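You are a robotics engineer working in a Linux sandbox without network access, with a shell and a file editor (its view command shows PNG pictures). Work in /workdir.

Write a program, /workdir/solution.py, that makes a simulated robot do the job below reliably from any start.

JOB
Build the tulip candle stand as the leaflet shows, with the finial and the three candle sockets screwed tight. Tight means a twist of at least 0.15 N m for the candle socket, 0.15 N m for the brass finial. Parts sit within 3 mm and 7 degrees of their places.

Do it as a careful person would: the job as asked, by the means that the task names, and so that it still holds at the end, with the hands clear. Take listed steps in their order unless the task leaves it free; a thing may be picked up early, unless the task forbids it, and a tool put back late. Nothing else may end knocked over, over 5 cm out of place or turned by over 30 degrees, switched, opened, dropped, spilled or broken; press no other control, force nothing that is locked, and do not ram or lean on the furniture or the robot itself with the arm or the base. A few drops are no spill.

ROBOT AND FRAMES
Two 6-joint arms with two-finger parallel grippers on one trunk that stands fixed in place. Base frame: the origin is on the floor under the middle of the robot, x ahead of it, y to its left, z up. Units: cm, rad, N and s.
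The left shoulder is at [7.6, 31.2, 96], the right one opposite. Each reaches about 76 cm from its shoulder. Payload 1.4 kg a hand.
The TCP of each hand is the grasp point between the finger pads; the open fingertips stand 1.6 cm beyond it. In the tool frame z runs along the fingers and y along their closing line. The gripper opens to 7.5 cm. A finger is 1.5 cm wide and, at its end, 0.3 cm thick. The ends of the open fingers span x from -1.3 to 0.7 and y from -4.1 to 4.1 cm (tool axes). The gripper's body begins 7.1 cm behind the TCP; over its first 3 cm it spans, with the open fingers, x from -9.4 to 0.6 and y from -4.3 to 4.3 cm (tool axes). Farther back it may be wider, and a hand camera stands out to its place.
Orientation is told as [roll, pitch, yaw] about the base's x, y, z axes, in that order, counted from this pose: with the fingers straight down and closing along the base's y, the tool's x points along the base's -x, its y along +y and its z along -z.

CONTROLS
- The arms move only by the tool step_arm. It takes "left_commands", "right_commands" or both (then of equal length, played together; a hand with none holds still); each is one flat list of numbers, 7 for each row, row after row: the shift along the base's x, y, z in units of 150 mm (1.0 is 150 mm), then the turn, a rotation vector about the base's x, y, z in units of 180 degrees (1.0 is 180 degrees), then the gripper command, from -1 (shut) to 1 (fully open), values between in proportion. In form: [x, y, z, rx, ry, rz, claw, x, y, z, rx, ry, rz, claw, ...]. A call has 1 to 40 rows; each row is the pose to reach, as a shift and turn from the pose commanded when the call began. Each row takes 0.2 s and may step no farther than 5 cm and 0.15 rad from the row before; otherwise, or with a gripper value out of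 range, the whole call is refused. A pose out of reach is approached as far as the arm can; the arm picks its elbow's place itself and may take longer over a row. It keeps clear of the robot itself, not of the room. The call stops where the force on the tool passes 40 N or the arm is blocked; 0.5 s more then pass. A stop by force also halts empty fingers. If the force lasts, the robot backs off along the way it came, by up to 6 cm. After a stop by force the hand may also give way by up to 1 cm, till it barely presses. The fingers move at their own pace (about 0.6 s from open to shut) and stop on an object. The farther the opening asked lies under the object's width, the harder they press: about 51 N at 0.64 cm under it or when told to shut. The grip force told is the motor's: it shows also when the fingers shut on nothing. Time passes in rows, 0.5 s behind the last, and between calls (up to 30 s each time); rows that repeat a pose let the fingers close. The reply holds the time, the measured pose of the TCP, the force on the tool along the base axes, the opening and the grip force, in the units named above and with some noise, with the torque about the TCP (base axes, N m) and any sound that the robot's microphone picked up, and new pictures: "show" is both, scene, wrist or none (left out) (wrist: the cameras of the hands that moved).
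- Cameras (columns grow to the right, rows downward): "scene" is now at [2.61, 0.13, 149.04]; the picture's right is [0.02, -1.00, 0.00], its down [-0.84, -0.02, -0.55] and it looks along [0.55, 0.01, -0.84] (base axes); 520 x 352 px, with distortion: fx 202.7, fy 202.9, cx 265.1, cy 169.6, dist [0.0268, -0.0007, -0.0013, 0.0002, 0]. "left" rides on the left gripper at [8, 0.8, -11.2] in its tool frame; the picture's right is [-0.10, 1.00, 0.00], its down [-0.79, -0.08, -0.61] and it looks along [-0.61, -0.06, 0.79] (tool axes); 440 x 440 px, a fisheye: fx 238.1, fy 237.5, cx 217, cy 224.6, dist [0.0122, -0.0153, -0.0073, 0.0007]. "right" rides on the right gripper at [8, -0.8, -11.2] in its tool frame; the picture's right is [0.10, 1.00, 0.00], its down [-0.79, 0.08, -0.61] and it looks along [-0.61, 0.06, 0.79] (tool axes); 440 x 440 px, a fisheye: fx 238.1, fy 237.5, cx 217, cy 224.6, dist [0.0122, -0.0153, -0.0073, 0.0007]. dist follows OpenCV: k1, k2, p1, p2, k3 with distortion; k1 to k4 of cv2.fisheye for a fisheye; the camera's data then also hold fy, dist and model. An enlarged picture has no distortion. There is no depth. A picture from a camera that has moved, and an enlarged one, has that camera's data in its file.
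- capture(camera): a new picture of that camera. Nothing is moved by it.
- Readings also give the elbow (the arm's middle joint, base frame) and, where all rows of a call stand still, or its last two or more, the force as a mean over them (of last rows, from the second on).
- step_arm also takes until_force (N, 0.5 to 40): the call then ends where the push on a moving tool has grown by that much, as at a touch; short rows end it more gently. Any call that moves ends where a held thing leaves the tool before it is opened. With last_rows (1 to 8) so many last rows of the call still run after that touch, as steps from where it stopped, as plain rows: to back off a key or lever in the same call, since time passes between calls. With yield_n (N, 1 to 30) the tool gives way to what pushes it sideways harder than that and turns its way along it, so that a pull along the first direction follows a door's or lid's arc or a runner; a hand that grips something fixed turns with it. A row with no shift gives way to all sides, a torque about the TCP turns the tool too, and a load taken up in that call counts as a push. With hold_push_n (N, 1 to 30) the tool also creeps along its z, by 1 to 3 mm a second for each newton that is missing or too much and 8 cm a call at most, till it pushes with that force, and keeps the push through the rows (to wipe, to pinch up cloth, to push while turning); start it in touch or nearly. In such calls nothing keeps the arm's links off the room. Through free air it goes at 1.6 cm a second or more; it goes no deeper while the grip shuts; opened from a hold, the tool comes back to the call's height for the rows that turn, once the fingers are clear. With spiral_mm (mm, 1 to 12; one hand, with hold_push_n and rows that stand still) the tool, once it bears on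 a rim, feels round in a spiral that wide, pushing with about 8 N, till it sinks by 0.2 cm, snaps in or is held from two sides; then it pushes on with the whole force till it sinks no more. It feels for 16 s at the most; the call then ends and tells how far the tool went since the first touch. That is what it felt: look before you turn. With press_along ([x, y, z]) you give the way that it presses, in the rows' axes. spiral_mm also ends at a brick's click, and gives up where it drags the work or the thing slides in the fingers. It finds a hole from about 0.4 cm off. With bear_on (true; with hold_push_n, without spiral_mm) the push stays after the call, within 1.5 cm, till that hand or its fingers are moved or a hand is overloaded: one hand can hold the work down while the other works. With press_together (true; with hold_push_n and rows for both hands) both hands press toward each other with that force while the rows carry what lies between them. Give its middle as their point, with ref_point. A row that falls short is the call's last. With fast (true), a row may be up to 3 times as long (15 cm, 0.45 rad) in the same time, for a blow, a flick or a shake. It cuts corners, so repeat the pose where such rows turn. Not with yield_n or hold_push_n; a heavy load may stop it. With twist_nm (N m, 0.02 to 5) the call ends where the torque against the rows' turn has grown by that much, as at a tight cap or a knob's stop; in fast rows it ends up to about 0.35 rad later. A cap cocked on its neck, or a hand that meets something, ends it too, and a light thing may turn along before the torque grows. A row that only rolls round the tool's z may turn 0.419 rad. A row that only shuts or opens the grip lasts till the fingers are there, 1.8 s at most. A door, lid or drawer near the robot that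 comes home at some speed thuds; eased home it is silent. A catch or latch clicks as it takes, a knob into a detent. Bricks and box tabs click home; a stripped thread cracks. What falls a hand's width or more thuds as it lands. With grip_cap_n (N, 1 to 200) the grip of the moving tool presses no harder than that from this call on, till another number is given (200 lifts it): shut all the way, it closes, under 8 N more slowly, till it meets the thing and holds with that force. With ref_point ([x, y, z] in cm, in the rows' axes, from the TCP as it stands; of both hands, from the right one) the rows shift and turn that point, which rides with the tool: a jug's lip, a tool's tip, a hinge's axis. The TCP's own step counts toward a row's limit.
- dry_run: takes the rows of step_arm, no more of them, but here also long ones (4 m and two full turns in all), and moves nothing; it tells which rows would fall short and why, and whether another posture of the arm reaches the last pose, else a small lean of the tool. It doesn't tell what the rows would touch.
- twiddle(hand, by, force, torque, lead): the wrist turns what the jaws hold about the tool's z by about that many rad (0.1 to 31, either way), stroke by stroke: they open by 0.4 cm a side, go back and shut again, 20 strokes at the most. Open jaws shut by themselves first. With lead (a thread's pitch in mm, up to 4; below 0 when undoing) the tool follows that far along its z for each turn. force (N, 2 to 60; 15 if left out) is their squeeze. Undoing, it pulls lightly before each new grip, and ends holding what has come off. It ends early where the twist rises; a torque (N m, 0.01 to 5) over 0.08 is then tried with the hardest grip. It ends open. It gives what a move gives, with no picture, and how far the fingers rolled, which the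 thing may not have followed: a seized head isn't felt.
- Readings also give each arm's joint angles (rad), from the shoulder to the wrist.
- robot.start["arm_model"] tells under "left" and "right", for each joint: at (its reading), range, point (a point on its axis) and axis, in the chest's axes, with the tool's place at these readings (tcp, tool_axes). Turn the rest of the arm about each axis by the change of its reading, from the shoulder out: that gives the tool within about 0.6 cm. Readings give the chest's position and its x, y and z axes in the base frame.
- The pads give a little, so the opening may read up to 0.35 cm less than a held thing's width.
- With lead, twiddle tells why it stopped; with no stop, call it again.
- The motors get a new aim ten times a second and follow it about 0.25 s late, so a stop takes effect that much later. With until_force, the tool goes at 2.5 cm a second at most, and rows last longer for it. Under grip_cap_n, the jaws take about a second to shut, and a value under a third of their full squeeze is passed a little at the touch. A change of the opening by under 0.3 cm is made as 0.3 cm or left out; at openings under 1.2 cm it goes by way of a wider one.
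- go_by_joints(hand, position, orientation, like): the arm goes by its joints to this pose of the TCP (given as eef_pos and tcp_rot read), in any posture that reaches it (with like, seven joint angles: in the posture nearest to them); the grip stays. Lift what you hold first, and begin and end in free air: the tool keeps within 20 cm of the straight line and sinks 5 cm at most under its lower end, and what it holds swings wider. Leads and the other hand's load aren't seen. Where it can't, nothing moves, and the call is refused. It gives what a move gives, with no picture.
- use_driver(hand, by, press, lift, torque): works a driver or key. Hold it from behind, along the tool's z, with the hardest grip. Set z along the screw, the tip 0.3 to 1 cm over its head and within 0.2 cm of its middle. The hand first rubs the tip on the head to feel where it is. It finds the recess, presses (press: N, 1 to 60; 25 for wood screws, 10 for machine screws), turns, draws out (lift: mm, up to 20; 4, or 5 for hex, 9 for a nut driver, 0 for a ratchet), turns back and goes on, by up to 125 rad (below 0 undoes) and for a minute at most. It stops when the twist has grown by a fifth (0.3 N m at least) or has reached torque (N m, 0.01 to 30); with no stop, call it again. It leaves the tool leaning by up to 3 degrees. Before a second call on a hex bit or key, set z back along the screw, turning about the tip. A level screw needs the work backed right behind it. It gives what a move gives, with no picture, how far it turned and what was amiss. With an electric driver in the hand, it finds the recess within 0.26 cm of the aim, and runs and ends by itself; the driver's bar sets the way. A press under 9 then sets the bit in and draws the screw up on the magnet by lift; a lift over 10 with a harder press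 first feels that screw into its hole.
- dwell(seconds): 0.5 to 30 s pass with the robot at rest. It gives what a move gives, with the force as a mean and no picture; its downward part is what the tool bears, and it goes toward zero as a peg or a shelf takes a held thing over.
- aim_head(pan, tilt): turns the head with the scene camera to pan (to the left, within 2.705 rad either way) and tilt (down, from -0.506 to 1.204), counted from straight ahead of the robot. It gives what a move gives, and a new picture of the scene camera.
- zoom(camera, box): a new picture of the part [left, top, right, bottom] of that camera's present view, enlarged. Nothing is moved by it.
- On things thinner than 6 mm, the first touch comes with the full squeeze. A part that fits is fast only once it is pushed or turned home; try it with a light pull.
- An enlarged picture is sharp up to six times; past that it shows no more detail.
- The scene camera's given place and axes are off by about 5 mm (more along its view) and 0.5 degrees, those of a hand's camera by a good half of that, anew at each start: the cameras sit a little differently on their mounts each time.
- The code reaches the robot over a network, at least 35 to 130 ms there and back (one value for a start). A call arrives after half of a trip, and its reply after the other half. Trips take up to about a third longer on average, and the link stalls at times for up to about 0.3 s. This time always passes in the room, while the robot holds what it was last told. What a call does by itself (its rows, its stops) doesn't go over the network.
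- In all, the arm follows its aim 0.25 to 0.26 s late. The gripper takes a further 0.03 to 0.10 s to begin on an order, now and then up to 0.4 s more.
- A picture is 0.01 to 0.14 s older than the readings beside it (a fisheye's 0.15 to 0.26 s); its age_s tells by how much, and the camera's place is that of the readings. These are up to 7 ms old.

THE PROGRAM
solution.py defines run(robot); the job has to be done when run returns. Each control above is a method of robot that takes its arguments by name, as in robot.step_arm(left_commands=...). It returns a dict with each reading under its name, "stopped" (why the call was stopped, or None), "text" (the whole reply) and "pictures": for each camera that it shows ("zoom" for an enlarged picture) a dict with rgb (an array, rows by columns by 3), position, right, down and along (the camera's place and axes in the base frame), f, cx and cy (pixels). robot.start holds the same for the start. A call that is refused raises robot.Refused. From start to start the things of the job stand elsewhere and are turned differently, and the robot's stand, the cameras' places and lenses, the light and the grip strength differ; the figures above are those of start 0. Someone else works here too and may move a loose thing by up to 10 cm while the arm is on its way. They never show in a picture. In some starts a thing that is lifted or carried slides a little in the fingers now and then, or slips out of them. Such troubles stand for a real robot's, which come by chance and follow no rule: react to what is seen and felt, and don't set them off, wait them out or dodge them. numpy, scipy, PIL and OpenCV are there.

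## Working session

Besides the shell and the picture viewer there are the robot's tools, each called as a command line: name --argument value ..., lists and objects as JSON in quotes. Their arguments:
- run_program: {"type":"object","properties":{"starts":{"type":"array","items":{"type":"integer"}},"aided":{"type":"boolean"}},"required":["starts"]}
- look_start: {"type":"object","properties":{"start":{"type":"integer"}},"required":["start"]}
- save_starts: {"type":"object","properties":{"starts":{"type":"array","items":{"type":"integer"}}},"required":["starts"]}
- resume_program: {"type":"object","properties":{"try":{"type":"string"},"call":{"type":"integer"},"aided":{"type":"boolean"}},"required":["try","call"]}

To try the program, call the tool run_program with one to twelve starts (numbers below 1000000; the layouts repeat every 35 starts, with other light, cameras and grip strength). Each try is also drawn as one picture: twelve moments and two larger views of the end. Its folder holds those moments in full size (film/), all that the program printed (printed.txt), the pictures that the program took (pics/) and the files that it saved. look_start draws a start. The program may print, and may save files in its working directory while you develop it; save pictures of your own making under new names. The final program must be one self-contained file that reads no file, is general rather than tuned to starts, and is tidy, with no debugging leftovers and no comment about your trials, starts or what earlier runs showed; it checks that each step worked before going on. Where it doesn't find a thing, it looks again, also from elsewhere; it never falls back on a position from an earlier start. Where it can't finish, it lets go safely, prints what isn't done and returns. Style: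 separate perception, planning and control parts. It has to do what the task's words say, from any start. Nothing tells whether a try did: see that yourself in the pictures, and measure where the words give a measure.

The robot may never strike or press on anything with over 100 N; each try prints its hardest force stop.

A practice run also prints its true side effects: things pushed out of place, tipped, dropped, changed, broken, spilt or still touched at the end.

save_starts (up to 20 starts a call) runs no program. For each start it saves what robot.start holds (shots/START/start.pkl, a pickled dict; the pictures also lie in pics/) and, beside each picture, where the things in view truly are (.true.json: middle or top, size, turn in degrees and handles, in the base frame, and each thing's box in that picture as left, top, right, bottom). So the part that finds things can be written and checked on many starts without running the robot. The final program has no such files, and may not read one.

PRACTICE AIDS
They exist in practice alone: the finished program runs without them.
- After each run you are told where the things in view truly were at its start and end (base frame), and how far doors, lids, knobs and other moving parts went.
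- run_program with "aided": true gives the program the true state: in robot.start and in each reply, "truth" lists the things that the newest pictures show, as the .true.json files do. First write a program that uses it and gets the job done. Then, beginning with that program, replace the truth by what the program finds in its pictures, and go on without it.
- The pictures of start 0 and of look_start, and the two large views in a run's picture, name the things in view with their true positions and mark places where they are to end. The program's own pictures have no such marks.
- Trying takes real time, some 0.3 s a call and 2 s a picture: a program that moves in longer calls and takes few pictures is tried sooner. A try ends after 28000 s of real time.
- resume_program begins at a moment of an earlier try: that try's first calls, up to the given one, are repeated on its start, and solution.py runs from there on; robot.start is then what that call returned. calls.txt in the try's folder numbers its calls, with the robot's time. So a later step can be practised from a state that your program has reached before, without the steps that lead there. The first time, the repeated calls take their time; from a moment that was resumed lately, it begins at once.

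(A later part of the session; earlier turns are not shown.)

```bash
cd /workdir; cat src/37_find* src/40_eyes*
```

```text
# =====================================================================================
# Perception: the table, and the search for parts on it
# =====================================================================================

class Layout:
    """A map of the trays, and of the stretch of table that they span."""

    CELL, CORNER, SIZE = 0.5, np.array([10.0, -80.0]), (160, 320)

    def __init__(self, outlines):
        corners = np.round([cv2.boxPoints(box) for box in outlines]).astype(np.int32)
        self.trays = sorted((self.CORNER + self.CELL * np.array(box[0][::-1]) for box in outlines), key=lambda at: -at[1])
        self.on_tray, self.within = self.depth(corners), self.depth([cv2.convexHull(np.vstack(corners))])

    @classmethod
    def outlines(cls, picture, level):
        """The rectangles, in cells, of the two largest patches in a picture that look like trays."""
        cells = np.stack(np.meshgrid(*map(np.arange, cls.SIZE), indexing='ij'), axis=2).reshape(-1, 2)
        pixels = picture.project(np.c_[cls.CORNER + cls.CELL * cells, np.full(len(cells), level + 1.0)])
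        grey = (Picture.sample(picture.tints['tray'], pixels.reshape(*cls.SIZE, 2)) > 0.6).astype(np.uint8)
        grey = cv2.morphologyEx(grey, cv2.MORPH_OPEN, np.ones((2, 2), np.uint8))
        patches = cv2.findContours(grey, cv2.RETR_EXTERNAL, cv2.CHAIN_APPROX_SIMPLE)[0]
        boxes = [cv2.minAreaRect(patch) for patch in sorted(patches, key=cv2.contourArea, reverse=True)]
        return [box for box in boxes if 18 < min(box[1]) * cls.CELL and max(box[1]) * cls.CELL < 42
                and 28 < cls.CORNER[0] + box[0][1] * cls.CELL < 66][:2]

    @classmethod
    def depth(cls, polygons):
        """How far each cell lies within some polygons; outside of them it is below zero."""
        mask = cv2.fillPoly(np.zeros(cls.SIZE, np.uint8), list(polygons), 1)
        return cls.CELL * (cv2.distanceTransform(mask, cv2.DIST_L2, 5) - cv2.distanceTransform(1 - mask, cv2.DIST_L2, 5))

    def lookup(self, values, points):
        cells = np.round((np.asarray(points)[..., :2] - self.CORNER) / self.CELL)
        cells = np.clip(cells, 0, np.array(self.SIZE) - 1).astype(int)
        return values[cells[..., 0], cells[..., 1]]

    def ground(self, points):
        """How high above the table a thing stands at these points."""
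        return TRAY_FLOOR * ramp(self.lookup(self.on_tray, points), -1.0, 1.0)

    def room(self, points):
        """How far these points are from the trays and from where the table may end."""
        return np.minimum(-self.lookup(self.on_tray, points), self.lookup(self.within, points) + 3.0)


class Match:
    """A place where a picture seems to show a part of some kind in one of its ways to rest."""

    def __init__(self, camera, kind, rest, place, score):
        self.camera, self.kind, self.rest, self.at, self.score = camera, kind, rest, shifted(rest, place), score

    def gap(self, part):
        """How far, seen from above, it lies from a part."""
        mine, other = (apply(thing.at, np.c_[thing.kind.bulk[:, :2], thing.kind.bulk[:, 3:].mean(axis=1)])[:, :2]
                       for thing in (self, part))
        apart = np.linalg.norm(mine[:, None] - other, axis=2) - self.kind.bulk[:, 2:3] - part.kind.bulk[:, 2]
        return apart.min()


def uncovered(picture, parts):
    """The pixels that none of these parts takes up."""
    mask = np.ones(picture.size[::-1], np.uint8)
    rim = np.array([heading(k * math.pi / 6) for k in range(12)])
    for part in parts:
        for x, y, radius, low, high in part.kind.bulk:
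            corners = np.vstack([(x, y, z) + (radius + 0.25) * rim for z in (low, high + 0.25)])
            pixels = picture.project(apply(part.at, corners))
            if picture.inside(pixels, -100).all():
                cv2.fillConvexPoly(mask, cv2.convexHull(np.round(pixels).astype(np.int32)), 0)
    return mask


def search(picture, mask, kind, rests, shape, layout, level):
    """The places on the table where a kind, resting in one of some ways, fits the edges and tints in a mask of a picture."""
    tint = cv2.blur(picture.tints[kind.tint], (5, 5)) * mask
    rows, columns = np.nonzero(tint[::2, ::2] > 0.3)
    seeds, eye = 2.0 * np.c_[columns, rows], picture.camera.at[:3, 3]
    found = []
    for rest in rests if len(seeds) else ():
        mark = apply(rest, kind.mark)
        spots = picture.on_level(seeds, level + TRAY_FLOOR + mark[2])
        spots = picture.on_level(seeds, level + layout.ground(spots - mark)[:, None] + mark[2])
        usable = np.flatnonzero((layout.lookup(layout.within, spots - mark) > -14) & picture.inside(seeds))
        cells = np.floor(spots[usable, :2] / (0.11 * (eye[2] - level))).astype(int) @ (1000, 1)
        for cell in np.unique(cells):
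            members = usable[cells == cell]
            centre = spots[members].mean(axis=0)
            sighting = Sighting(picture, Anchor(None, shifted(rest, centre - mark), shape), [], 50)
            if len(members) < 4 or sighting.framed < 0.9 * sighting.wanted or sighting.outline.sum() < 8:
                continue
            shifts = seeds[members] - picture.project(centre)
            scores = sighting.edge_scores(sighting.pixels + shifts[:, None], 2) + 0.5 * sighting.contrast(kind.tint, shifts)
            found += [Match(picture.camera, kind, rest, spots[members[i]] - mark, scores[i])
                      for i in np.argsort(-scores)[:12:3] if scores[i] > kind.likeness]
    return found

# =====================================================================================
# Perception: looking at the parts
# =====================================================================================

CLEAR = 0.33


class Part(Frame):
    """A part of the stand. Its parent is the table, the hand that holds it or the part that it sits on."""

    def __init__(self, kind, table):
        super().__init__(table, np.eye(4), np.zeros(6), kind.stored)
        self.kind, self.seat, self.rest = kind, None, np.eye(4)

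    @property
    def yaw(self):
        """The azimuth that tells how the part is turned; a round part that stands has none."""
        return azimuth_of(self.at[:3, 2]) if is_lying(self.at) else azimuth_of(self.at[:3, 0]) * (not self.kind.round)

    @property
    def middle(self):
        return apply(self.at, self.kind.middle)

    def slips(self, amounts):
        """Twists of the held part, from rows of how far it slides along the pads, swings between them and spins."""
        axes = self.local[:3, :3]
        grip = axes @ self.kind.grip_point
        turns = np.outer(amounts[:, 2], Y) + np.outer(amounts[:, 3] * (not self.kind.round), axes[:, 2])
        return np.c_[amounts[:, :2] @ (X, Z) + grip - Rotation.from_rotvec(turns).apply(grip), turns]

    def big_slips(self, count=4000):
        """Many twists by which the held part may have slipped, from small to large."""
        random = np.random.default_rng(0)
        return self.slips(random.laplace(size=(count, 4)) * (0.25, 0.25, 5 * DEG, 6 * DEG))

    def allow_slip(self, shift, angle):
        """Lets the held part have slipped a little."""
        twists = self.slips(np.diag([shift, shift, angle, angle]))
        self.loosen(np.r_[0, 0.01, 0, np.array([0.3, 0.1, 0.3]) * DEG])
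        self.estimate.cov[self.block, self.block] += twists.T @ twists

    def centre_in_hand(self):
        """Takes into account that the pads hold the gripped axis midway between them and along their faces."""
        for _ in range(2):
            local = self.local
            reach, axis = local[:3, :3] @ self.kind.grip_point, local[:3, 2]
            rows = np.zeros((2, len(self.estimate.mean)))
            rows[0, self.block] = lever(reach)[1] / 0.025
            rows[1, self.block] = np.r_[0, 0, 0, np.cross(axis, Y)] / (0.7 * DEG)
            self.estimate.correct(np.array([(local[1, 3] + reach[1]) / 0.025, axis[1] / (0.7 * DEG)]), rows)


class Seat:
    """Where a kind of part belongs on another part, and how far above that it begins to enter."""

    def __init__(self, kind, parent, local, entry):
        self.kind, self.parent, self.local, self.entry = kind, parent, local, entry
        self.part, self.done = None, False

    @property
    def at(self):
        return self.parent.at @ self.local

    def miss(self, part):
        """The twist by which a part is off this seat, in the seat's axes; a round part has no turn to be off by."""
        relative = inv(self.at) @ part.at
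        turn = turn_between(Z, relative[:3, 2]) if part.kind.round else relative[:3, :3]
        return np.r_[relative[:3, 3], rotvec(turn)]

    def holds(self, part, rise=0.0):
        """Whether a part is seen to sit here, at most a rise too high."""
        miss = self.miss(part)
        return np.hypot(*miss[:2]) < 0.32 and miss[2] < rise + 0.28 and np.linalg.norm(miss[3:]) < 6 * DEG

    def fill(self, part):
        if part is not None:
            part.seat = self
        elif self.part is not None:
            self.part.seat, self.done = None, False
        self.part = part


class Eyes:
    """The cameras, and what has been seen with them."""

    def __init__(self, link, estimate, arms):
        self.link, self.estimate, self.arms = link, estimate, arms
        self.table = Frame(Anchor(estimate), upright((0, 0, 74.0)), spread(0, 0.02, 0.4, 0))
        self.lens = link.robot.start['pictures']['scene']
        self.camera = Frame(Anchor(estimate, camera_pose(self.lens)), np.eye(4), spread(0.6, 0.7, 0.9))
        self.parts, self.holders, self.doubts, self.first_views = [], [], [], {}
        self.lost = [Part(kind, self.table) for kinds in LOOK_ALIKES for kind in kinds for _ in range(kind.count)]
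        self.foot, self.layout = self.lost[0], None

    @property
    def level(self):
        return self.table.at[2, 3]

    @property
    def stand(self):
        """The foot and what is mounted on it."""
        return [part for part in self.parts if part is self.foot or part.seat]

    @property
    def loose(self):
        return [part for part in self.parts if part.parent is self.table and part is not self.foot]

    def near(self, point, radius):
        """The parts at rest that reach into a ball."""
        return [part for part in self.parts
                if part.parent not in self.arms and np.linalg.norm(part.middle - point) < radius + part.kind.size]

    def picture(self, arm, data):
        if arm:
            arm.update(camera_pose(data) @ inv(arm.camera.nominal), arm.joints)
        else:
            self.camera.parent.at = camera_pose(data)
        return Picture(data, (arm or self).camera)

    def whole(self, arm):
        """A picture by an arm's camera or, with None, by the head's."""
        name = arm.side if arm else 'scene'
        return self.picture(arm, self.link.call('capture', camera=name)['pictures'][name])

    def zoom(self, arm, centre, radius):
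        """An enlarged picture round a point."""
        owner = arm or self
        whole = Lens(owner.lens, owner.camera)
        pixel = whole.project(centre)[0]
        half = max(radius * whole.focal[0] / np.linalg.norm(centre - owner.camera.at[:3, 3]), whole.size[1] / 12)
        half = np.minimum(half * whole.size / whole.size[1], whole.size / 2)
        pixel = np.clip(pixel, half, whole.size - half)
        box = [int(round(v)) for v in (*(pixel - half), *(pixel + half))]
        return self.picture(arm, self.link.call('zoom', camera=arm.side if arm else 'scene', box=box)['pictures']['zoom'])

    def fit(self, pictures, bodies):
        """Fits bodies to pictures: first all that is at rest as a whole, then the hands, their loads and the rest one by one."""
        riding = [body for body in bodies if body in self.arms or body.parent in self.arms]
        resting = [body for body in bodies if body not in riding]
        groups = [resting] + [[body] for body in riding + resting * (len(resting) > 1)]
        return Fit(self.estimate, pictures, bodies, [*self.arms, *self.parts]).run(groups)

    def look(self, arms, centre, radius):
        """Takes a picture round a point with the arm at work, and one with an arm that watches, and fits what is there.

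        Where the watcher's picture does not fit, its pose is sought more widely; if that fails too it is left out.
        """
        bodies = [arms[0], *filter(None, [arms[0].held]), *self.near(centre, radius)]
        pictures = [self.zoom(arm, centre, radius) for arm in arms]
        for doubt in (0, 0.5) * (len(arms) - 1):
            arms[1].loosen(doubt)
            fit = self.fit(pictures, bodies)
            if fit.support(bodies[1:], pictures[1:]) > CLEAR:
                return fit
            fit.undo()
        return self.fit(pictures[:1], bodies)

    def map_table(self, pan, tilt):
        """Turns the head and maps the trays; tells whether both are in view."""
        picture = self.picture(None, self.link.call('aim_head', pan=pan, tilt=tilt)['pictures']['scene'])
        outlines = Layout.outlines(picture, self.level)
        self.layout, self.first_views = Layout(outlines) if len(outlines) == 2 else None, {}
        return self.layout is not None

    def lose(self, part):
        """Gives up what is known of a part's place."""
        if part.seat:
            part.seat.fill(None)
        self.parts.remove(part)
        self.lost.append(part)

    def doubt(self, part):
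        """Notes that a part could not be taken where and as it seemed to be."""
        self.doubts.append((part.kind, part.at))

    def trust(self, match):
        """A match's score, lessened for each time that it has misled."""
        count = sum(kind is match.kind and is_lying(at) == is_lying(match.at) and np.linalg.norm((at - match.at)[:2, 3]) < 2
                    for kind, at in self.doubts)
        return match.score * 0.6 ** count * (count < 3)

    def adopt(self, part, match):
        """Takes a lost part to rest on the table or a tray, where the line of sight to a match comes down."""
        at, camera, lying = match.at, match.camera, is_lying(match.at)
        if part is self.foot:
            at = at @ upright((0, 0, 0), THIRD * round(wrap(part.yaw - azimuth_of(at[:3, 0])) / THIRD))
        sight = at[:3, 3] - camera.at[:3, 3]
        edge = abs(self.layout.lookup(self.layout.on_tray, at[:3, 3])) < 2.5
        keep = np.diag([1.0, 1, 0, 0, 0, 1])
        keep[:2, 2] = -sight[:2] / sight[2]
        part.put(camera, inv(camera.at) @ at, np.zeros(6))
        part.attach(self.table, spread(0.5, 2 if lying else 0.2, 0.3 if edge else 0.1 if lying else 0.03,
                                       0.1 if part.kind.round and not lying else 6), keep)
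        part.nominal[2, 3] = self.layout.ground(at[:3, 3]) + match.rest[2, 3]
        part.rest, part.shape = match.rest, part.kind.shape if lying else part.kind.stored
        self.lost.remove(part)
        self.parts.append(part)

    def find(self, views, kinds):
        """Gives the lost parts of some look-alike kinds those free places that, all in all, match them best.

        Each view is a picture, and a mask of where in it a part may have fallen.
        """
        lost, matches, places = [part for part in self.lost if part.kind in kinds], [], []
        for kind in dict.fromkeys(part.kind for part in lost):
            for picture, fresh in views:
                free = uncovered(picture, self.parts)
                matches += search(picture, free, kind, kind.rests, kind.stored, self.layout, self.level)
                matches += search(picture, free * fresh, kind, kind.falls, kind.shape, self.layout, self.level)
        for match in sorted(matches, key=self.trust, reverse=True):
            if self.trust(match) and all(match.gap(other) > -0.3 for other in self.loose):
                place = next((place for place in places if match.gap(place[0]) < -0.3), None)
                (places if place is None else place).append([match] if place is None else match)
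        options = [[next((match for match in place if match.kind is part.kind), None) for place in places] for part in lost]
        scores = np.array([[self.trust(match) if match else 0 for match in row] for row in options])
        for i, j in zip(*linear_sum_assignment(scores.reshape(len(lost), len(places)), maximize=True)):
            if options[i][j]:
                self.adopt(lost[i], options[i][j])

    def search_all(self, arm, views, groups=LOOK_ALIKES):
        """Searches views by one camera for lost parts, and keeps those whose edges bear them out, if need be from close."""
        known = list(self.parts)
        for kinds in groups:
            self.find(views, kinds)
        found = [part for part in self.parts if part not in known]
        overall = self.fit([picture for picture, _ in views], found)
        for part in found:
            close = arm or is_lying(part.at)
            fit = self.fit([self.zoom(arm, part.middle, 1.6 * part.kind.size)], [part]) if close else overall
            if fit.support([part]) < CLEAR + 0.07 * bool(close):
                self.doubt(part)
                self.lose(part)

    def search_with(self, arm, kind):
        """Searches what an arm's camera sees for a kind."""
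        picture = self.whole(arm)
        tint = picture.tints[kind.tint]
        stands_out = cv2.blur(tint, (5, 5)) > cv2.blur(tint, (41, 41)) + 0.15
        self.search_all(arm, [(picture, stands_out)], [kinds for kinds in LOOK_ALIKES if kind in kinds])

    def survey(self):
        """Finds the stand and all loose parts anew with the head's camera."""
        places = [np.mean(self.layout.trays, axis=0), *self.layout.trays]
        pictures = [self.zoom(None, np.r_[place, self.level + 3], 20) for place in places]
        for part in self.loose:
            self.lose(part)
        if self.foot in self.parts:
            self.foot.loosen(spread(4, 0, 0, 3))
            fit = self.fit(pictures[:1], self.stand)
            if fit.support([self.foot]) < CLEAR:
                fit.undo()
                self.lose(self.foot)
        views = [(picture, picture.changes(self.first_views.setdefault(i, picture))) for i, picture in enumerate(pictures)]
        self.search_all(None, views)

    def missing(self):
        """The glasses of the stand that the head's camera does not see on it."""
        self.foot.loosen(spread(0.5, 0, 0, 1))
        fit = self.fit([self.zoom(None, self.foot.at[:3, 3] + 16 * Z, 15)], self.stand)
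        return [part for part in self.stand if part.kind is GLASS and fit.support([part]) < 0.2]
```

```bash
cd /workdir; cat src/60_arm*
```

```text
# =====================================================================================
# Control: the arms
# =====================================================================================

class Link:
    """Passes calls on to the robot, and the readings in each reply on to both arms."""

    def __init__(self, robot):
        self.robot, self.arms = robot, []

    def call(self, name, **arguments):
        try:
            reply = getattr(self.robot, name)(**arguments)
        except self.robot.Refused as refusal:
            raise Trouble('the robot refused %s: %s' % (name, refusal)) from None
        for arm in self.arms:
            arm.read(reply)
        return reply


class Chain:
    """The six joints of an arm."""

    USED = [0, 1, 3, 4, 5, 6]
    STRAIGHTEST_ELBOW = 0.45

    def __init__(self, model, chest):
        self.rest = np.array(model['at'], float)[self.USED]
        self.limits = np.array(model['range'], float)[self.USED]
        self.limits[2, 0] = self.STRAIGHTEST_ELBOW
        self.points = apply(chest, np.array(model['point'])[self.USED])
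        self.axes = unit(np.array(model['axis'])[self.USED] @ chest[:3, :3].T)
        self.tool = chest @ pose(model['tcp'], square_up(np.array(model['tool_axes'], float).T))
        self.base = self.points[0]

    def forward(self, joints):
        """The tool's pose, its slope by the joints, and a point on each joint's axis."""
        turn, shift = np.eye(3), np.zeros(3)
        axes, points = np.zeros((2, 6, 3))
        for i, angle in enumerate(joints - self.rest):
            axes[i], points[i] = turn @ self.axes[i], turn @ self.points[i] + shift
            turn = turn @ rot(self.axes[i] * angle)
            shift = points[i] - turn @ self.points[i]
        tool = pose(shift, turn) @ self.tool
        return tool, np.vstack([np.cross(axes, tool[:3, 3] - points).T, axes.T]), points

    def inverse(self, goal, joints=None):
        """Joint angles that put the tool at the goal, or None."""
        if joints is None:
            bearing = azimuth_of(goal[:3, 3] - self.base)
            turn = wrap(azimuth_of(goal[:3, 1]) - math.pi / 2 - bearing)
            mirror = -np.sign(self.axes[0, 2])
            joints = np.array([-mirror * bearing, 0.4, 1.6, 0.6, math.pi / 2, 0.8 * mirror * turn])
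        for _ in range(25):
            tool, slope, _ = self.forward(joints)
            error = difference(goal, tool)
            if np.abs(error[:3]).max() < 2e-3 and np.abs(error[3:]).max() < 1e-4:
                return wrap(joints)
            step = np.linalg.lstsq(slope, error, rcond=1e-6)[0]
            joints = joints + step * min(1.0, 0.5 / np.abs(step).max())
            joints[2] = max(joints[2], 0.33)
        return None

    def room(self, joints):
        """How far the joint nearest to a limit is from it."""
        if joints is None:
            return -1.0
        return float(min(np.min(joints - self.limits[:, 0]), np.min(self.limits[:, 1] - joints)))


class Play:
    """Learns by how much each joint stays behind its aim: a bias, and friction against the way it goes."""

    GROWTH_WITH_REACH = np.array([0, 0.00026, 0, 0, 0, 0])

    def __init__(self, chain):
        self.chain = chain
        self.value = np.c_[[0, -0.002, -0.001, 0, 0, 0], [0.0045, 0.004, 0.0085, 0.008, 0.0075, 0.007]]
        self.cov = np.tile(np.diag([0.004, 0.0025]) ** 2, (6, 1, 1))

    def lag(self, way, joints):
        reach = np.linalg.norm((self.chain.forward(joints)[0][:3, 3] - self.chain.base)[:2])
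        return self.value[:, 0] + way * (self.value[:, 1] + self.GROWTH_WITH_REACH * reach)

    def drift(self, amount):
        self.cov[:, 0, 0] += amount ** 2
        self.cov[:, 1, 1] += (0.3 * amount) ** 2

    def learn(self, way, surprise, moved):
        for i in np.flatnonzero(moved):
            row = np.array([1, way[i]])
            gain = self.cov[i] @ row / (row @ self.cov[i] @ row + 0.002 ** 2)
            self.value[i] += gain * np.clip(surprise[i], -0.02, 0.02)
            self.cov[i] -= np.outer(gain, row @ self.cov[i])


class Arm:
    """One arm. As a frame it is the tool where it truly is: the joints' readings plus estimated offsets."""

    OFFSETS = np.array([0.016, 0.016, 0.016, 0.032, 0.032, 0.032])
    BACKLASH = np.array([0.0022, 0.0008, 0.0003, 0.0003, 0.0006, 0.0008])
    STIFFNESS = np.array([80.0, 80.0, 80.0, 10.0, 10.0, 10.0])

    def __init__(self, link, side, estimate):
        self.link, self.side, self.estimate = link, side, estimate
        link.arms.append(self)
        self.sign = 1 if side == 'left' else -1
        start = link.robot.start
        self.chain = Chain(start['arm_model'][side], pose(start['chest position'], square_up(np.array(start['chest axes']).T)))
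        self.block = estimate.add(self.OFFSETS)
        self.play = Play(self.chain)
        self.way, self.lash = np.zeros(6), np.zeros(6)
        self.joints, self.cached, self.shapes = None, (None, None), {}
        self.read(start)
        self.aim = self.joints
        self.opening, self.squeeze = FULL_OPENING, None
        self.held, self.lead = None, np.zeros(6)
        self.lens = start['pictures'][side]
        self.camera = Frame(self, inv(self.reading) @ camera_pose(self.lens), spread(0.28, 0.35))

    def read(self, reply):
        """Takes in the readings of a reply."""
        side = self.side
        if side + '_eef_pos' in reply:
            axes = Rotation.from_euler('xyz', reply[side + '_tcp_rot']).as_matrix() @ FINGERS_DOWN
            self.update(pose(reply[side + '_eef_pos'], axes), np.array(reply[side + '_joint angles'], float)[Chain.USED])
            self.force = np.array(reply.get(side + '_mean force', reply[side + '_force']), float)
            self.torque = np.array(reply[side + '_wrist_torque'], float)
            self.width = reply[side + '_grip_width']

    def update(self, reading, coarse):
        """Takes in the tool's pose as read, which tells the joints more finely than their own readings do."""
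        joints = self.chain.inverse(reading, coarse)
        joints = coarse if joints is None else joints
        if self.joints is not None:
            travel = np.maximum(np.abs(joints - self.joints) - 0.001, 0)
            self.lash = np.clip(self.lash + np.sign(joints - self.joints) * travel / 0.002, -1, 1)
            backlash = 0.0004 * np.minimum(travel / 0.01, 1) + 0.00015
            wander = (0.0015 * np.sqrt(travel) + 0.004 * min(np.linalg.norm(travel), 2.0)) * (1, 1, 1, 1.5, 1.5, 1.5)
            self.estimate.loosen(self.block, np.hypot(backlash, wander))
        self.reading, self.joints, self.cached = reading, joints, (None, None)

    def loosen(self, share):
        """Gives up a share of what was learnt about the offsets."""
        self.estimate.loosen(self.block, share * self.OFFSETS)

    @property
    def offsets(self):
        return self.estimate.mean[self.block]

    def posture(self):
        if self.cached[0] is not self.estimate.mean:
            self.cached = self.estimate.mean, self.chain.forward(self.joints + self.offsets - self.BACKLASH * self.lash)
        return self.cached[1]

    @property
    def at(self):
        return self.posture()[0]

    def slope(self):
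        rows = np.zeros((6, len(self.estimate.mean)))
        rows[:, self.block] = self.posture()[1]
        return rows

    @property
    def shape(self):
        width = round(self.width, 2)
        if width not in self.shapes:
            self.shapes = {width: gripper_shape(width)}
        return self.shapes[width]

    def solve(self, goal, near=None):
        """The joint readings at which the tool truly is at the goal, or None."""
        joints = self.chain.inverse(goal, None if near is None else near + self.offsets)
        return None if joints is None else joints - self.offsets

    def tool_at(self, joints):
        return self.chain.forward(joints + self.offsets)[0]

    def give(self, joints, force, torque=(0, 0, 0)):
        """By how much the aims must lead the joints for the tool to exert a force and a torque."""
        return self.chain.forward(joints)[1].T @ np.r_[np.asarray(force) / 100, torque] / self.STIFFNESS

    def track(self, path):
        """The joint readings along a path of tool poses."""
        joints, track = self.joints, []
        for goal in path:
            joints = self.solve(goal, joints)
            if self.chain.room(joints) < 0.025:
                raise Trouble('the %s arm does not reach' % self.side)
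            track.append(joints)
        return track

    def aims_for(self, track, push):
        """Aims that make the joints follow a track in spite of friction and backlash while the tool exerts a push."""
        reached, way, aims = self.joints - self.BACKLASH * self.lash, self.way.copy(), []
        aim = self.aim - self.lead
        for count, joints in enumerate(track, 1):
            moves = np.abs(joints - reached) > np.where(np.sign(joints - reached) == way, 0.0003, 0.0008)
            way = np.where(moves, np.sign(joints - reached), way)
            reached = np.where(moves, joints, reached)
            aim = np.where(moves, joints + self.BACKLASH * way + self.play.lag(way, joints), aim)
            lead = self.lead + (self.give(joints, push) - self.lead) * min(1.0, count / min(len(track), 4))
            aims.append(aim + lead)
        return aims, way, lead

    def send(self, aims, openings=None, **options):
        """Plays joint aims as rows of step_arm; tells why it was stopped, if it was."""
        openings = [self.opening] * len(aims) if openings is None else openings
        rows, last = [], self.aim
        for aim, opening in zip(aims, openings):
            step = difference(self.chain.forward(aim)[0], self.chain.forward(last)[0])
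            parts = math.ceil(max(np.linalg.norm(step[:3]) / 4.6, np.linalg.norm(step[3:]) / 0.14, 0.5))
            rows += [(last + (aim - last) * (k + 1) / parts, opening) for k in range(parts)]
            last = aim
        for first in range(0, len(rows), 40):
            origin, commands = self.chain.forward(self.aim)[0], []
            for aim, opening in rows[first:first + 40]:
                step = difference(self.chain.forward(aim)[0], origin)
                commands += [*(step[:3] / 15), *(step[3:] / math.pi), 2 * opening / FULL_OPENING - 1]
            reply = self.link.call('step_arm', **{self.side + '_commands': [float(c) for c in commands]}, **options)
            self.aim, self.opening = aim, opening
            if reply['stopped']:
                self.aim, self.lead = self.joints, np.zeros(6)
                return reply['stopped']
        return None

    def play_aims(self, aims, openings=None, **options):
        stopped = self.send(aims + aims[-1:], openings and openings + openings[-1:], **options)
        if stopped:
            raise Stop(stopped)

    def follow(self, track, push=None, openings=None, **options):
        """Moves along a track of joint readings: in touch, with a push in newtons, or else in free air."""
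        before = self.joints
        aims, self.way, self.lead = self.aims_for(track, self.bearing_force if push is None else push)
        self.play_aims(aims, openings, **options)
        self.play.drift(0.0005 + 0.004 * min(1.0, np.abs(self.joints - before).max()))
        if push is None:
            surprise = self.aim - self.joints - self.lead - self.play.lag(self.way, self.joints)
            if np.abs(surprise).max() > 0.05:
                self.aim = self.aim - surprise
            else:
                self.play.learn(self.way, surprise, (self.joints - before) * self.way > 0.004)

    @property
    def bearing_force(self):
        return Z * (self.held.kind.weight if self.held else 0.0)

    def move(self, goal, stride=1.5, push=None, **options):
        self.follow(self.track(line(self.at, goal, stride)), push, **options)

    def settle(self, goal, point, weights, tolerance, tries=6):
        """Creeps to a nearby goal with the joints that promise the least weighted error at a point of the tool."""
        for attempt in range(tries + 1):
            carry = weights[:, None] * lever(self.at[:3, :3] @ point)
            error, slope = carry @ difference(goal, self.at), carry @ self.posture()[1]
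            if np.linalg.norm(error) < tolerance or attempt == tries:
                return np.linalg.norm(error) < tolerance
            lag, bias = self.aim - self.joints - self.lead, self.play.lag(0, self.joints)
            friction, options = self.play.lag(1, self.joints) - bias, []
            for count in (1, 2, 3, 4):
                for used in map(list, combinations(range(6), count)):
                    step = np.zeros(6)
                    step[used] = np.linalg.solve(slope[:, used].T @ slope[:, used] + 4 * np.eye(count), slope[:, used].T @ error)
                    slack = np.maximum(0.75 * friction - np.sign(step) * (lag - bias), 0)
                    scatter = np.abs(np.sign(step)) * (0.001 + 0.08 * slack)
                    cost = np.sum((slope @ step - error) ** 2) + np.sum((slope * scatter) ** 2)
                    options.append((cost, step, slack))
            _, step, slack = min(options, key=lambda option: option[0])
            if self.chain.room(self.joints + step) < 0.02:
                return False
            self.way = np.where(step != 0, np.sign(step), self.way)
            self.play_aims([self.aim + step + np.sign(step) * slack])

    def bear(self, push):
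        """Exerts a push where the hand is."""
        self.follow([self.joints] * 3, push)

    def slacken(self, goal):
        """Eases off all pushes, toward a pose in which the tool is borne by what it holds."""
        joints = self.track([goal])[0]
        end, self.way, self.lead = joints + self.play.lag(0, joints), np.zeros(6), np.zeros(6)
        self.play_aims([self.aim + (end - self.aim) * share for share in eased(6)])

    def grip(self, opening, squeeze=None):
        """Opens or shuts the fingers where the hand is."""
        options = {} if squeeze in (None, self.squeeze) else {'grip_cap_n': squeeze}
        self.squeeze = squeeze or self.squeeze
        opening = min(opening, FULL_OPENING)
        self.play_aims([self.aim], [opening], **options)

    def grips(self, kind):
        """Whether the fingers are shut on something as wide as a kind of part."""
        return self.opening == 0 and abs(self.width + 0.08 - 2 * kind.grip_radius) < 0.28

    def park_at(self, goal):
        """Goes to a pose in free air by the robot's own joint motion, which also tells the aim exactly."""
        joints = self.chain.inverse(goal)
        angles = Rotation.from_matrix(goal[:3, :3] @ FINGERS_DOWN).as_euler('xyz')
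        self.link.call('go_by_joints', hand=self.side, position=[float(v) for v in goal[:3, 3]],
                       orientation=[float(v) for v in angles], like=[float(v) for v in np.insert(joints, 2, 0)])
        self.aim, self.way, self.lead = joints, np.sign(joints - self.joints), np.zeros(6)
```

```bash
cd /workdir; cat src/70_skills*
```

```text
# =====================================================================================
# Control: handling the parts
# =====================================================================================

STROKE_TWIST, TIGHT_TWIST, FIRM_SQUEEZE, PROOF_TURN = 0.22, 0.28, 48, 15 * DEG


class Hands:
    """What the arms do with the parts, each move checked by the cameras or by feel."""

    def __init__(self, eyes, plan):
        self.eyes, self.plan = eyes, plan
        self.watchers = []

    def go(self, arm, goal, opening=None):
        arm.opening = opening or arm.opening
        arm.follow(self.plan.route(arm, goal))

    def rest(self, arm):
        goal = self.plan.rest_pose(arm)
        if np.linalg.norm(arm.at[:3, 3] - goal[:3, 3]) > 5:
            self.go(arm, goal)

    def withdraw(self, arm, height):
        arm.follow(self.plan.way_up(arm, height))

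    def calibrate(self, arm, tray):
        """Learns how an arm's readings and camera are off, by looking at a tray and at the foot."""
        eyes, foot = self.eyes, self.eyes.foot
        self.go(arm, self.plan.viewpoint(arm, np.r_[tray, 0]), FULL_OPENING)
        eyes.fit([eyes.whole(arm)], [arm, *(part for part in eyes.loose if np.linalg.norm(part.middle[:2] - tray) < 20)])
        for turn, opening in ((30 * DEG, FULL_OPENING), (-30 * DEG, 3.0)):
            self.go(arm, self.plan.viewpoint(arm, foot.at[:3, 3], turn * arm.sign, 35 * DEG, 7), opening)
            if opening == FULL_OPENING:
                foot.loosen(spread(2, 0, 0, 2))
                self.confirm(eyes.fit([eyes.whole(arm)], [arm, foot]), foot)
            self.confirm(eyes.look([arm], (foot.at[:3, 3] + 12 * Z + arm.at[:3, 3]) / 2, 7), foot)

    @staticmethod
    def confirm(fit, part, least=CLEAR):
        if fit.support([part]) < least:
            fit.undo()
            raise Trouble('the %s is not where it was' % part.kind)

    def approach(self, arm, part, goal, lift):
        """Brings the open fingers straight down round a part; goal tells the tool's pose from where the part is seen."""
        kind = part.kind
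        centre = lambda: apply(part.at, (3, 0, 11) if kind is FOOT else (kind.middle + kind.grip_point) / 2)
        radius = 1.25 * min(kind.size, 5)
        self.go(arm, shifted(goal(), lift * Z), kind.opening)
        part.loosen(spread(0.3, 1, 0.05, 3) if is_lying(part.at) else spread(0.15, 0, 0, 0.1 if kind.round else 1))
        for _ in range(3):
            self.confirm(self.eyes.look([arm], centre() + Z, max(7, radius)), part)
            off = np.linalg.norm(goal()[:2, 3] - arm.at[:2, 3])
            if off > 0.3:
                arm.move(shifted(goal(), lift * Z), 0.5)
            if off < 0.8:
                break
        arm.move(goal(), 0.5)
        if arm.at[2, 3] > goal()[2, 3] + 0.7:
            raise Trouble('the fingers met something on their way to the %s' % kind)
        self.confirm(self.eyes.look([arm], centre(), max(4.5, radius)), part, 0.25)
        arm.settle(goal(), 0 * Z, np.array([1, 1, 0.7, 4, 4, 4]), 0.13)

    def clasp(self, arm, kind, squeeze):
        arm.grip(0, squeeze)
        if not arm.grips(kind):
            arm.grip(0)
        if not arm.grips(kind):
            raise Trouble('the fingers missed the %s' % kind)

    def pick(self, arm, part, tilt, azimuth):
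        kind, turn = part.kind, azimuth - part.yaw
        self.rest(self.plan.other(arm))
        try:
            self.approach(arm, part, lambda: grasp(kind, part.at, part.yaw + turn, tilt), kind.lift)
            self.clasp(arm, kind, kind.squeeze)
        except Trouble:
            self.eyes.doubt(part)
            raise
        if part.shape is not kind.shape:
            self.eyes.holders.append(part.at[:3, 3])
        if part.seat:
            part.seat.fill(None)
            part.rest = np.eye(4)
        part.attach(arm, np.r_[0.05, 0.3, 0.05, np.array([2, 1, 2]) * DEG])
        arm.held, part.shape = part, kind.shape
        part.centre_in_hand()
        arm.move(shifted(arm.at, 3 * Z), 0.4)
        self.check_load(arm, self.eyes.look([arm], part.middle, max(4, 1.3 * kind.size)))

    def check_load(self, arm, fit):
        """Makes sure that the held part is seen as it lies in the fingers."""
        part = arm.held
        if not arm.grips(part.kind):
            raise Trouble('the %s has slipped' % part.kind)
        if fit.support([part]) < 0.5 or not part.kind.round:
            fit.retry(part, fit.promising(part, part.big_slips()))
            self.confirm(fit, part, 0.25)

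    def inspect(self, part, seat, radius):
        """Looks at a part and at its seat together."""
        kind = part.kind
        mouth, under = apply(seat.at, (0, 0, min(seat.entry, 2.5))), apply(part.at, (min(1, kind.grip_at), 0, min(kind.height / 2, 2)))
        return self.eyes.look(self.watchers, (mouth + under) / 2, max(radius, np.linalg.norm(mouth - under) / 2 + 2.5))

    def align(self, arm, seat, azimuth, height=None, tolerance=0.06, tries=6):
        part = arm.held
        height = seat.miss(part)[2] if height is None else height
        weights = np.array([1, 1, 0.25, 3.5, 3.5, 0.3 if part.kind.round else 3.5])
        arm.settle(holding_at(part, seat, height, azimuth), part.local[:3, 3], weights, tolerance, tries)

    def line_up(self, arm, seat, azimuth):
        """Brings the held part to just above its seat, with the other hand's camera watching from the side."""
        part, watcher = arm.held, self.plan.other(arm)
        self.rest(watcher)
        self.go(arm, holding_at(part, seat, self.plan.hover(seat), azimuth))
        view = self.plan.watching(watcher, apply(seat.at, (0, 0, min(seat.entry, 4))), arm.camera.at[:3, 3])
        self.watchers = [arm] if view is None else [arm, watcher]
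        if view is not None:
            self.go(watcher, view, FULL_OPENING)
        self.eyes.foot.loosen(spread(0.15, 0, 0, 0.7))
        if seat.parent is not self.eyes.foot:
            seat.parent.loosen(spread(0.01, 0.3))
        part.allow_slip(0.15, 3 * DEG)
        fit = self.inspect(part, seat, 7)
        self.confirm(fit, self.eyes.foot, 0.28)
        self.check_load(arm, fit)
        if np.hypot(*seat.miss(part)[:2]) > 0.4:
            arm.move(holding_at(part, seat, seat.miss(part)[2], azimuth), 0.4)
        arm.move(holding_at(part, seat, seat.entry + 1.1, azimuth), 0.5)
        self.poise(arm, seat, azimuth)

    def poise(self, arm, seat, azimuth):
        """Sets the held part exactly over its seat."""
        part = arm.held
        arm.move(holding_at(part, seat, seat.entry + 0.45, azimuth), 0.3)
        part.allow_slip(0.05, DEG)
        self.check_load(arm, self.inspect(part, seat, 4.5))
        self.align(arm, seat, azimuth, seat.entry + 0.3, 0.12 if part.kind is GLASS else 0.06)

    def feed(self, arm, seat, azimuth):
        """Feeds a branch's peg into its pocket in short steps and looks after each, as it may catch and swing unfelt.

        The peg is kept toward the wrist's side of the pocket, where it does not dig in.
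        """
        part = arm.held
        side = (apply(arm.at, -17 * Z) - part.at[:3, 3]) * (1, 1, 0)
        side /= max(np.linalg.norm(side), 6)
        height = lambda: seat.miss(part)[2]
        ease = lambda to, lean: arm.move(shifted(holding_at(part, seat, to, azimuth), lean * side), 0.25, arm.bearing_force)
        for _ in range(14):
            goal = max(min(height() - 0.7, seat.entry - 0.55), -0.05)
            ease(goal, 0.08 if goal > 0 else 0.04)
            if height() > goal + 0.35:
                ease(height() + 0.1, 0.2)
                ease(goal, 0.16)
            self.review(arm, seat)
            if seat.holds(part) and height() < 0.2:
                return
            if height() > seat.entry - 0.3:
                arm.move(shifted(arm.at, (seat.entry + 0.7 - height()) * Z), 0.3)
                self.poise(arm, seat, azimuth)
            elif np.linalg.norm(seat.miss(part)[3:]) > 1.5 * DEG:
                ease(height() + 0.05, 0.04)
        raise Trouble('the %s does not go into its pocket' % part.kind)

    def review(self, arm, seat):
        """Looks how the held part stands to its seat after it may have touched that."""
        arm.held.allow_slip(0.05, 4 * DEG)
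        self.eyes.foot.loosen(spread(0.03, 0, 0, 0.3))
        self.check_load(arm, self.inspect(arm.held, seat, 4.5))

    def lower(self, arm, seat, azimuth):
        """Lets the held part down on its seat, or on the first turn of its thread, and presses lightly."""
        part = arm.held
        end = seat.entry - 0.3 if part.kind.screws else 0.0
        stops = (seat.entry - 1.5, 3.3, 2.0) if part.kind is GLASS else (seat.entry - 0.4, seat.entry - 1.1)
        for attempt in range(4):
            for height in [stop for stop in stops if stop > end + 0.4] + [end]:
                arm.move(shifted(arm.at, (height - seat.miss(part)[2]) * Z), 0.25, arm.bearing_force)
                if seat.miss(part)[2] > height + 0.45:
                    break
                if part.kind is GLASS and height == 3.3:
                    self.check_load(arm, self.inspect(part, seat, 5.5))
                if height > end:
                    self.align(arm, seat, azimuth, None, 0.09, 2)
            arm.bear(-2.0 * Z)
            self.review(arm, seat)
            if seat.miss(part)[2] < end + (0.2 if part.kind.screws else 0.3) and np.hypot(*seat.miss(part)[:2]) < 0.3:
                return
            arm.move(shifted(arm.at, (seat.entry + 0.9 - seat.miss(part)[2]) * Z), 0.3)
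            self.poise(arm, seat, azimuth)
        raise Trouble('the %s does not go on its place' % part.kind)

    def let_go(self, arm, seat):
        part = arm.held
        arm.bear(0 * Z)
        part.attach(seat.parent, spread(0.05, 1))
        arm.held = None
        seat.fill(part)
        arm.grip(part.kind.opening)

    def check_seated(self, seat):
        """Makes sure that a part that was let go sits where it belongs."""
        part = seat.part
        last = part.local
        home = seat.local @ upright((0, 0, 0), azimuth_of((inv(seat.local) @ last)[:3, 0]) * part.kind.round)
        part.put(seat.parent, home, spread(0.12, 2, 0.12, 0.1 if part.kind.round else 2))
        self.eyes.foot.loosen(spread(0.05, 0, 0, 0.5))
        fit = self.inspect(part, seat, max(5, 1.4 * part.kind.size))
        if fit.support([part]) < 0.45:
            fit.retry(part, [difference(last, home)])
        if fit.support([part]) < 0.25:
            self.eyes.lose(part)
            raise Trouble('the %s is not to be seen on its place' % part.kind)
        if not seat.holds(part):
            raise Trouble('the %s does not sit right' % part.kind)

    def turn(self, arm, seat, angle):
        """Turns the gripped part clockwise by an angle; tells whether it met a twist on the way."""
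        axis, start, parts = seat.at[:3, 3], arm.at, math.ceil(angle / (95 * DEG))
        for index in range(parts):
            shares = (index + eased(math.ceil(angle / parts / 0.1) + 1)) / parts
            track = arm.track([turned_about(start, axis, -share * angle) for share in shares])
            try:
                arm.follow(track, -1.5 * Z, twist_nm=STROKE_TWIST)
            except Stop as stop:
                if arm.grips(seat.kind) and 'force' in str(stop):
                    raise
                return True
            if arm.torque[2] > 0.8 * STROKE_TWIST:
                return True
        return False

    def is_tight(self, arm, seat):
        """Turns the gripped part on in small steps; it is tight if the twist at rest rises high, or stays up as the pads slide."""
        start, twists = arm.at, []
        for share in np.arange(1, 7) / 6:
            arm.follow(arm.track([turned_about(start, seat.at[:3, 3], -share * PROOF_TURN)]), -1.5 * Z)
            twists.append(arm.torque[2])
            if twists[-1] > TIGHT_TWIST:
                return True
        return min(twists[-2:]) > STROKE_TWIST

    def start_thread(self, arm, seat):
        """Gives the held part its first turn, where there is room for that, and tries by a light pull that its thread took."""
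        self.rest(self.plan.other(arm))
        self.watchers = [arm]
        angle = self.plan.first_stroke(arm, seat)
        if angle > 85 * DEG:
            self.turn(arm, seat, angle)
            before = arm.at
            arm.bear(2.5 * Z)
            if arm.at[2, 3] - before[2, 3] > 0.4:
                raise Trouble('the thread of the %s has not taken' % seat.kind)

    def swing(self, arm, seat, azimuth, tilt):
        """Takes the open fingers round a screwed part to another azimuth and tilt."""
        at = pose((*seat.at[:2, 3], seat.part.at[2, 3]))
        now, leaning = attitude(arm.at)
        bearing = self.plan.bearing(arm, at[:3, 3])
        now, azimuth = (bearing + wrap(angle - bearing) for angle in (now, azimuth))
        count = math.ceil(max(abs(azimuth - now), abs(tilt - leaning)) / 0.1) + 3
        arm.follow(arm.track([grasp(seat.kind, at, now + t * (azimuth - now), leaning + t * (tilt - leaning))
                              for t in eased(count)]))

    def screw(self, arm, seat):
        """Screws a part in, stroke by stroke, and tries its tightness whenever a stroke has met a twist or it looks home."""
        part, kind = seat.part, seat.kind
        _, tilt, first, angle = self.plan.choose_stroke(arm, seat)
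        if tilt is None:
            raise Trouble('there is no room to turn the %s' % kind)
        home = tight = False
        for count in range(round(24 * math.pi / angle)):
            self.swing(arm, seat, first, tilt)
            if count % 3 == 0 or home:
                part.loosen(spread(0.02, 0.3, 0.15, 0))
                self.eyes.foot.loosen(spread(0.08, 0, 0, 0.7))
                self.confirm(self.inspect(part, seat, 5), part, 0.25)
            home = home or seat.miss(part)[2] < 0.03
            arm.settle(grasp(kind, pose((*seat.at[:2, 3], part.at[2, 3])), first, tilt), 0 * Z,
                       np.array([1, 1, 0.5, 3, 3, 0.3]), 0.2, 3)
            self.clasp(arm, kind, FIRM_SQUEEZE if home else kind.squeeze)
            tight = home and self.is_tight(arm, seat)
            home = tight or self.turn(arm, seat, angle - home * PROOF_TURN)
            arm.bear(0 * Z)
            arm.grip(kind.opening)
            if tight:
                return self.swing(arm, seat, first - angle / 2, max(tilt, 20 * DEG))
        raise Trouble('the %s does not get tight' % kind)

    def put_down(self, arm, seat=None):
        """Sets the held part on a free place, which is handy for a seat if one is given, and lets it go."""
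        part, tool = arm.held, self.plan.choose_spot(arm, seat)
        self.go(arm, shifted(tool, 2.5 * Z))
        arm.move(tool, 0.3, arm.bearing_force)
        arm.bear(-2.0 * Z)
        self.release(arm)
        self.withdraw(arm, part.kind.lift)

    def release(self, arm):
        part = arm.held
        arm.bear(0 * Z)
        part.attach(self.eyes.table, spread(0.3, 2))
        arm.held = None
        arm.grip(part.kind.opening)

    def tow(self, arm, tilt, poses):
        """Draws the foot through some poses by the end of a bracket, lifting it just enough to ease it along."""
        foot = self.eyes.foot
        turn = round(wrap(azimuth_of(poses[0][:3, 0]) - foot.yaw) / THIRD) * THIRD
        foot.nominal = foot.nominal @ upright((0, 0, 0), turn)
        self.approach(arm, foot, lambda: grasp(FOOT, foot.at, foot.yaw + math.pi, tilt), 3.5)
        self.clasp(arm, FOOT, FOOT.squeeze)
        hold = inv(foot.at) @ arm.at
        try:
            arm.bear(8 * Z)
            for leg in range(3):
                tools = [at @ hold for at in poses[6 * leg:6 * leg + 7]]
                path = [between(a, b, t) for a, b in zip(tools[:-1], tools[1:])
                        for t in np.linspace(0, 1, 1 + math.ceil(np.linalg.norm((a - b)[:3, 3]) / 0.45))[1:]]
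                if path:
                    arm.follow(arm.track(path), 8 * Z + 5 * poses[6][:3, 0] * (leg == 1))
        finally:
            at = arm.at @ inv(hold)
            arm.slacken(upright((*at[:2, 3], foot.at[2, 3]), azimuth_of(at[:3, 0])) @ hold)
            at = arm.at @ inv(hold)
            foot.put(self.eyes.table, upright((*at[:2, 3], 0), azimuth_of(at[:3, 0])), spread(0.5, 0.02, 0.01, 3))
            arm.grip(3.5)
        self.withdraw(arm, 4.5)
        self.confirm(self.eyes.look([arm], foot.at[:3, 3] + 10 * Z, 8), foot)
```

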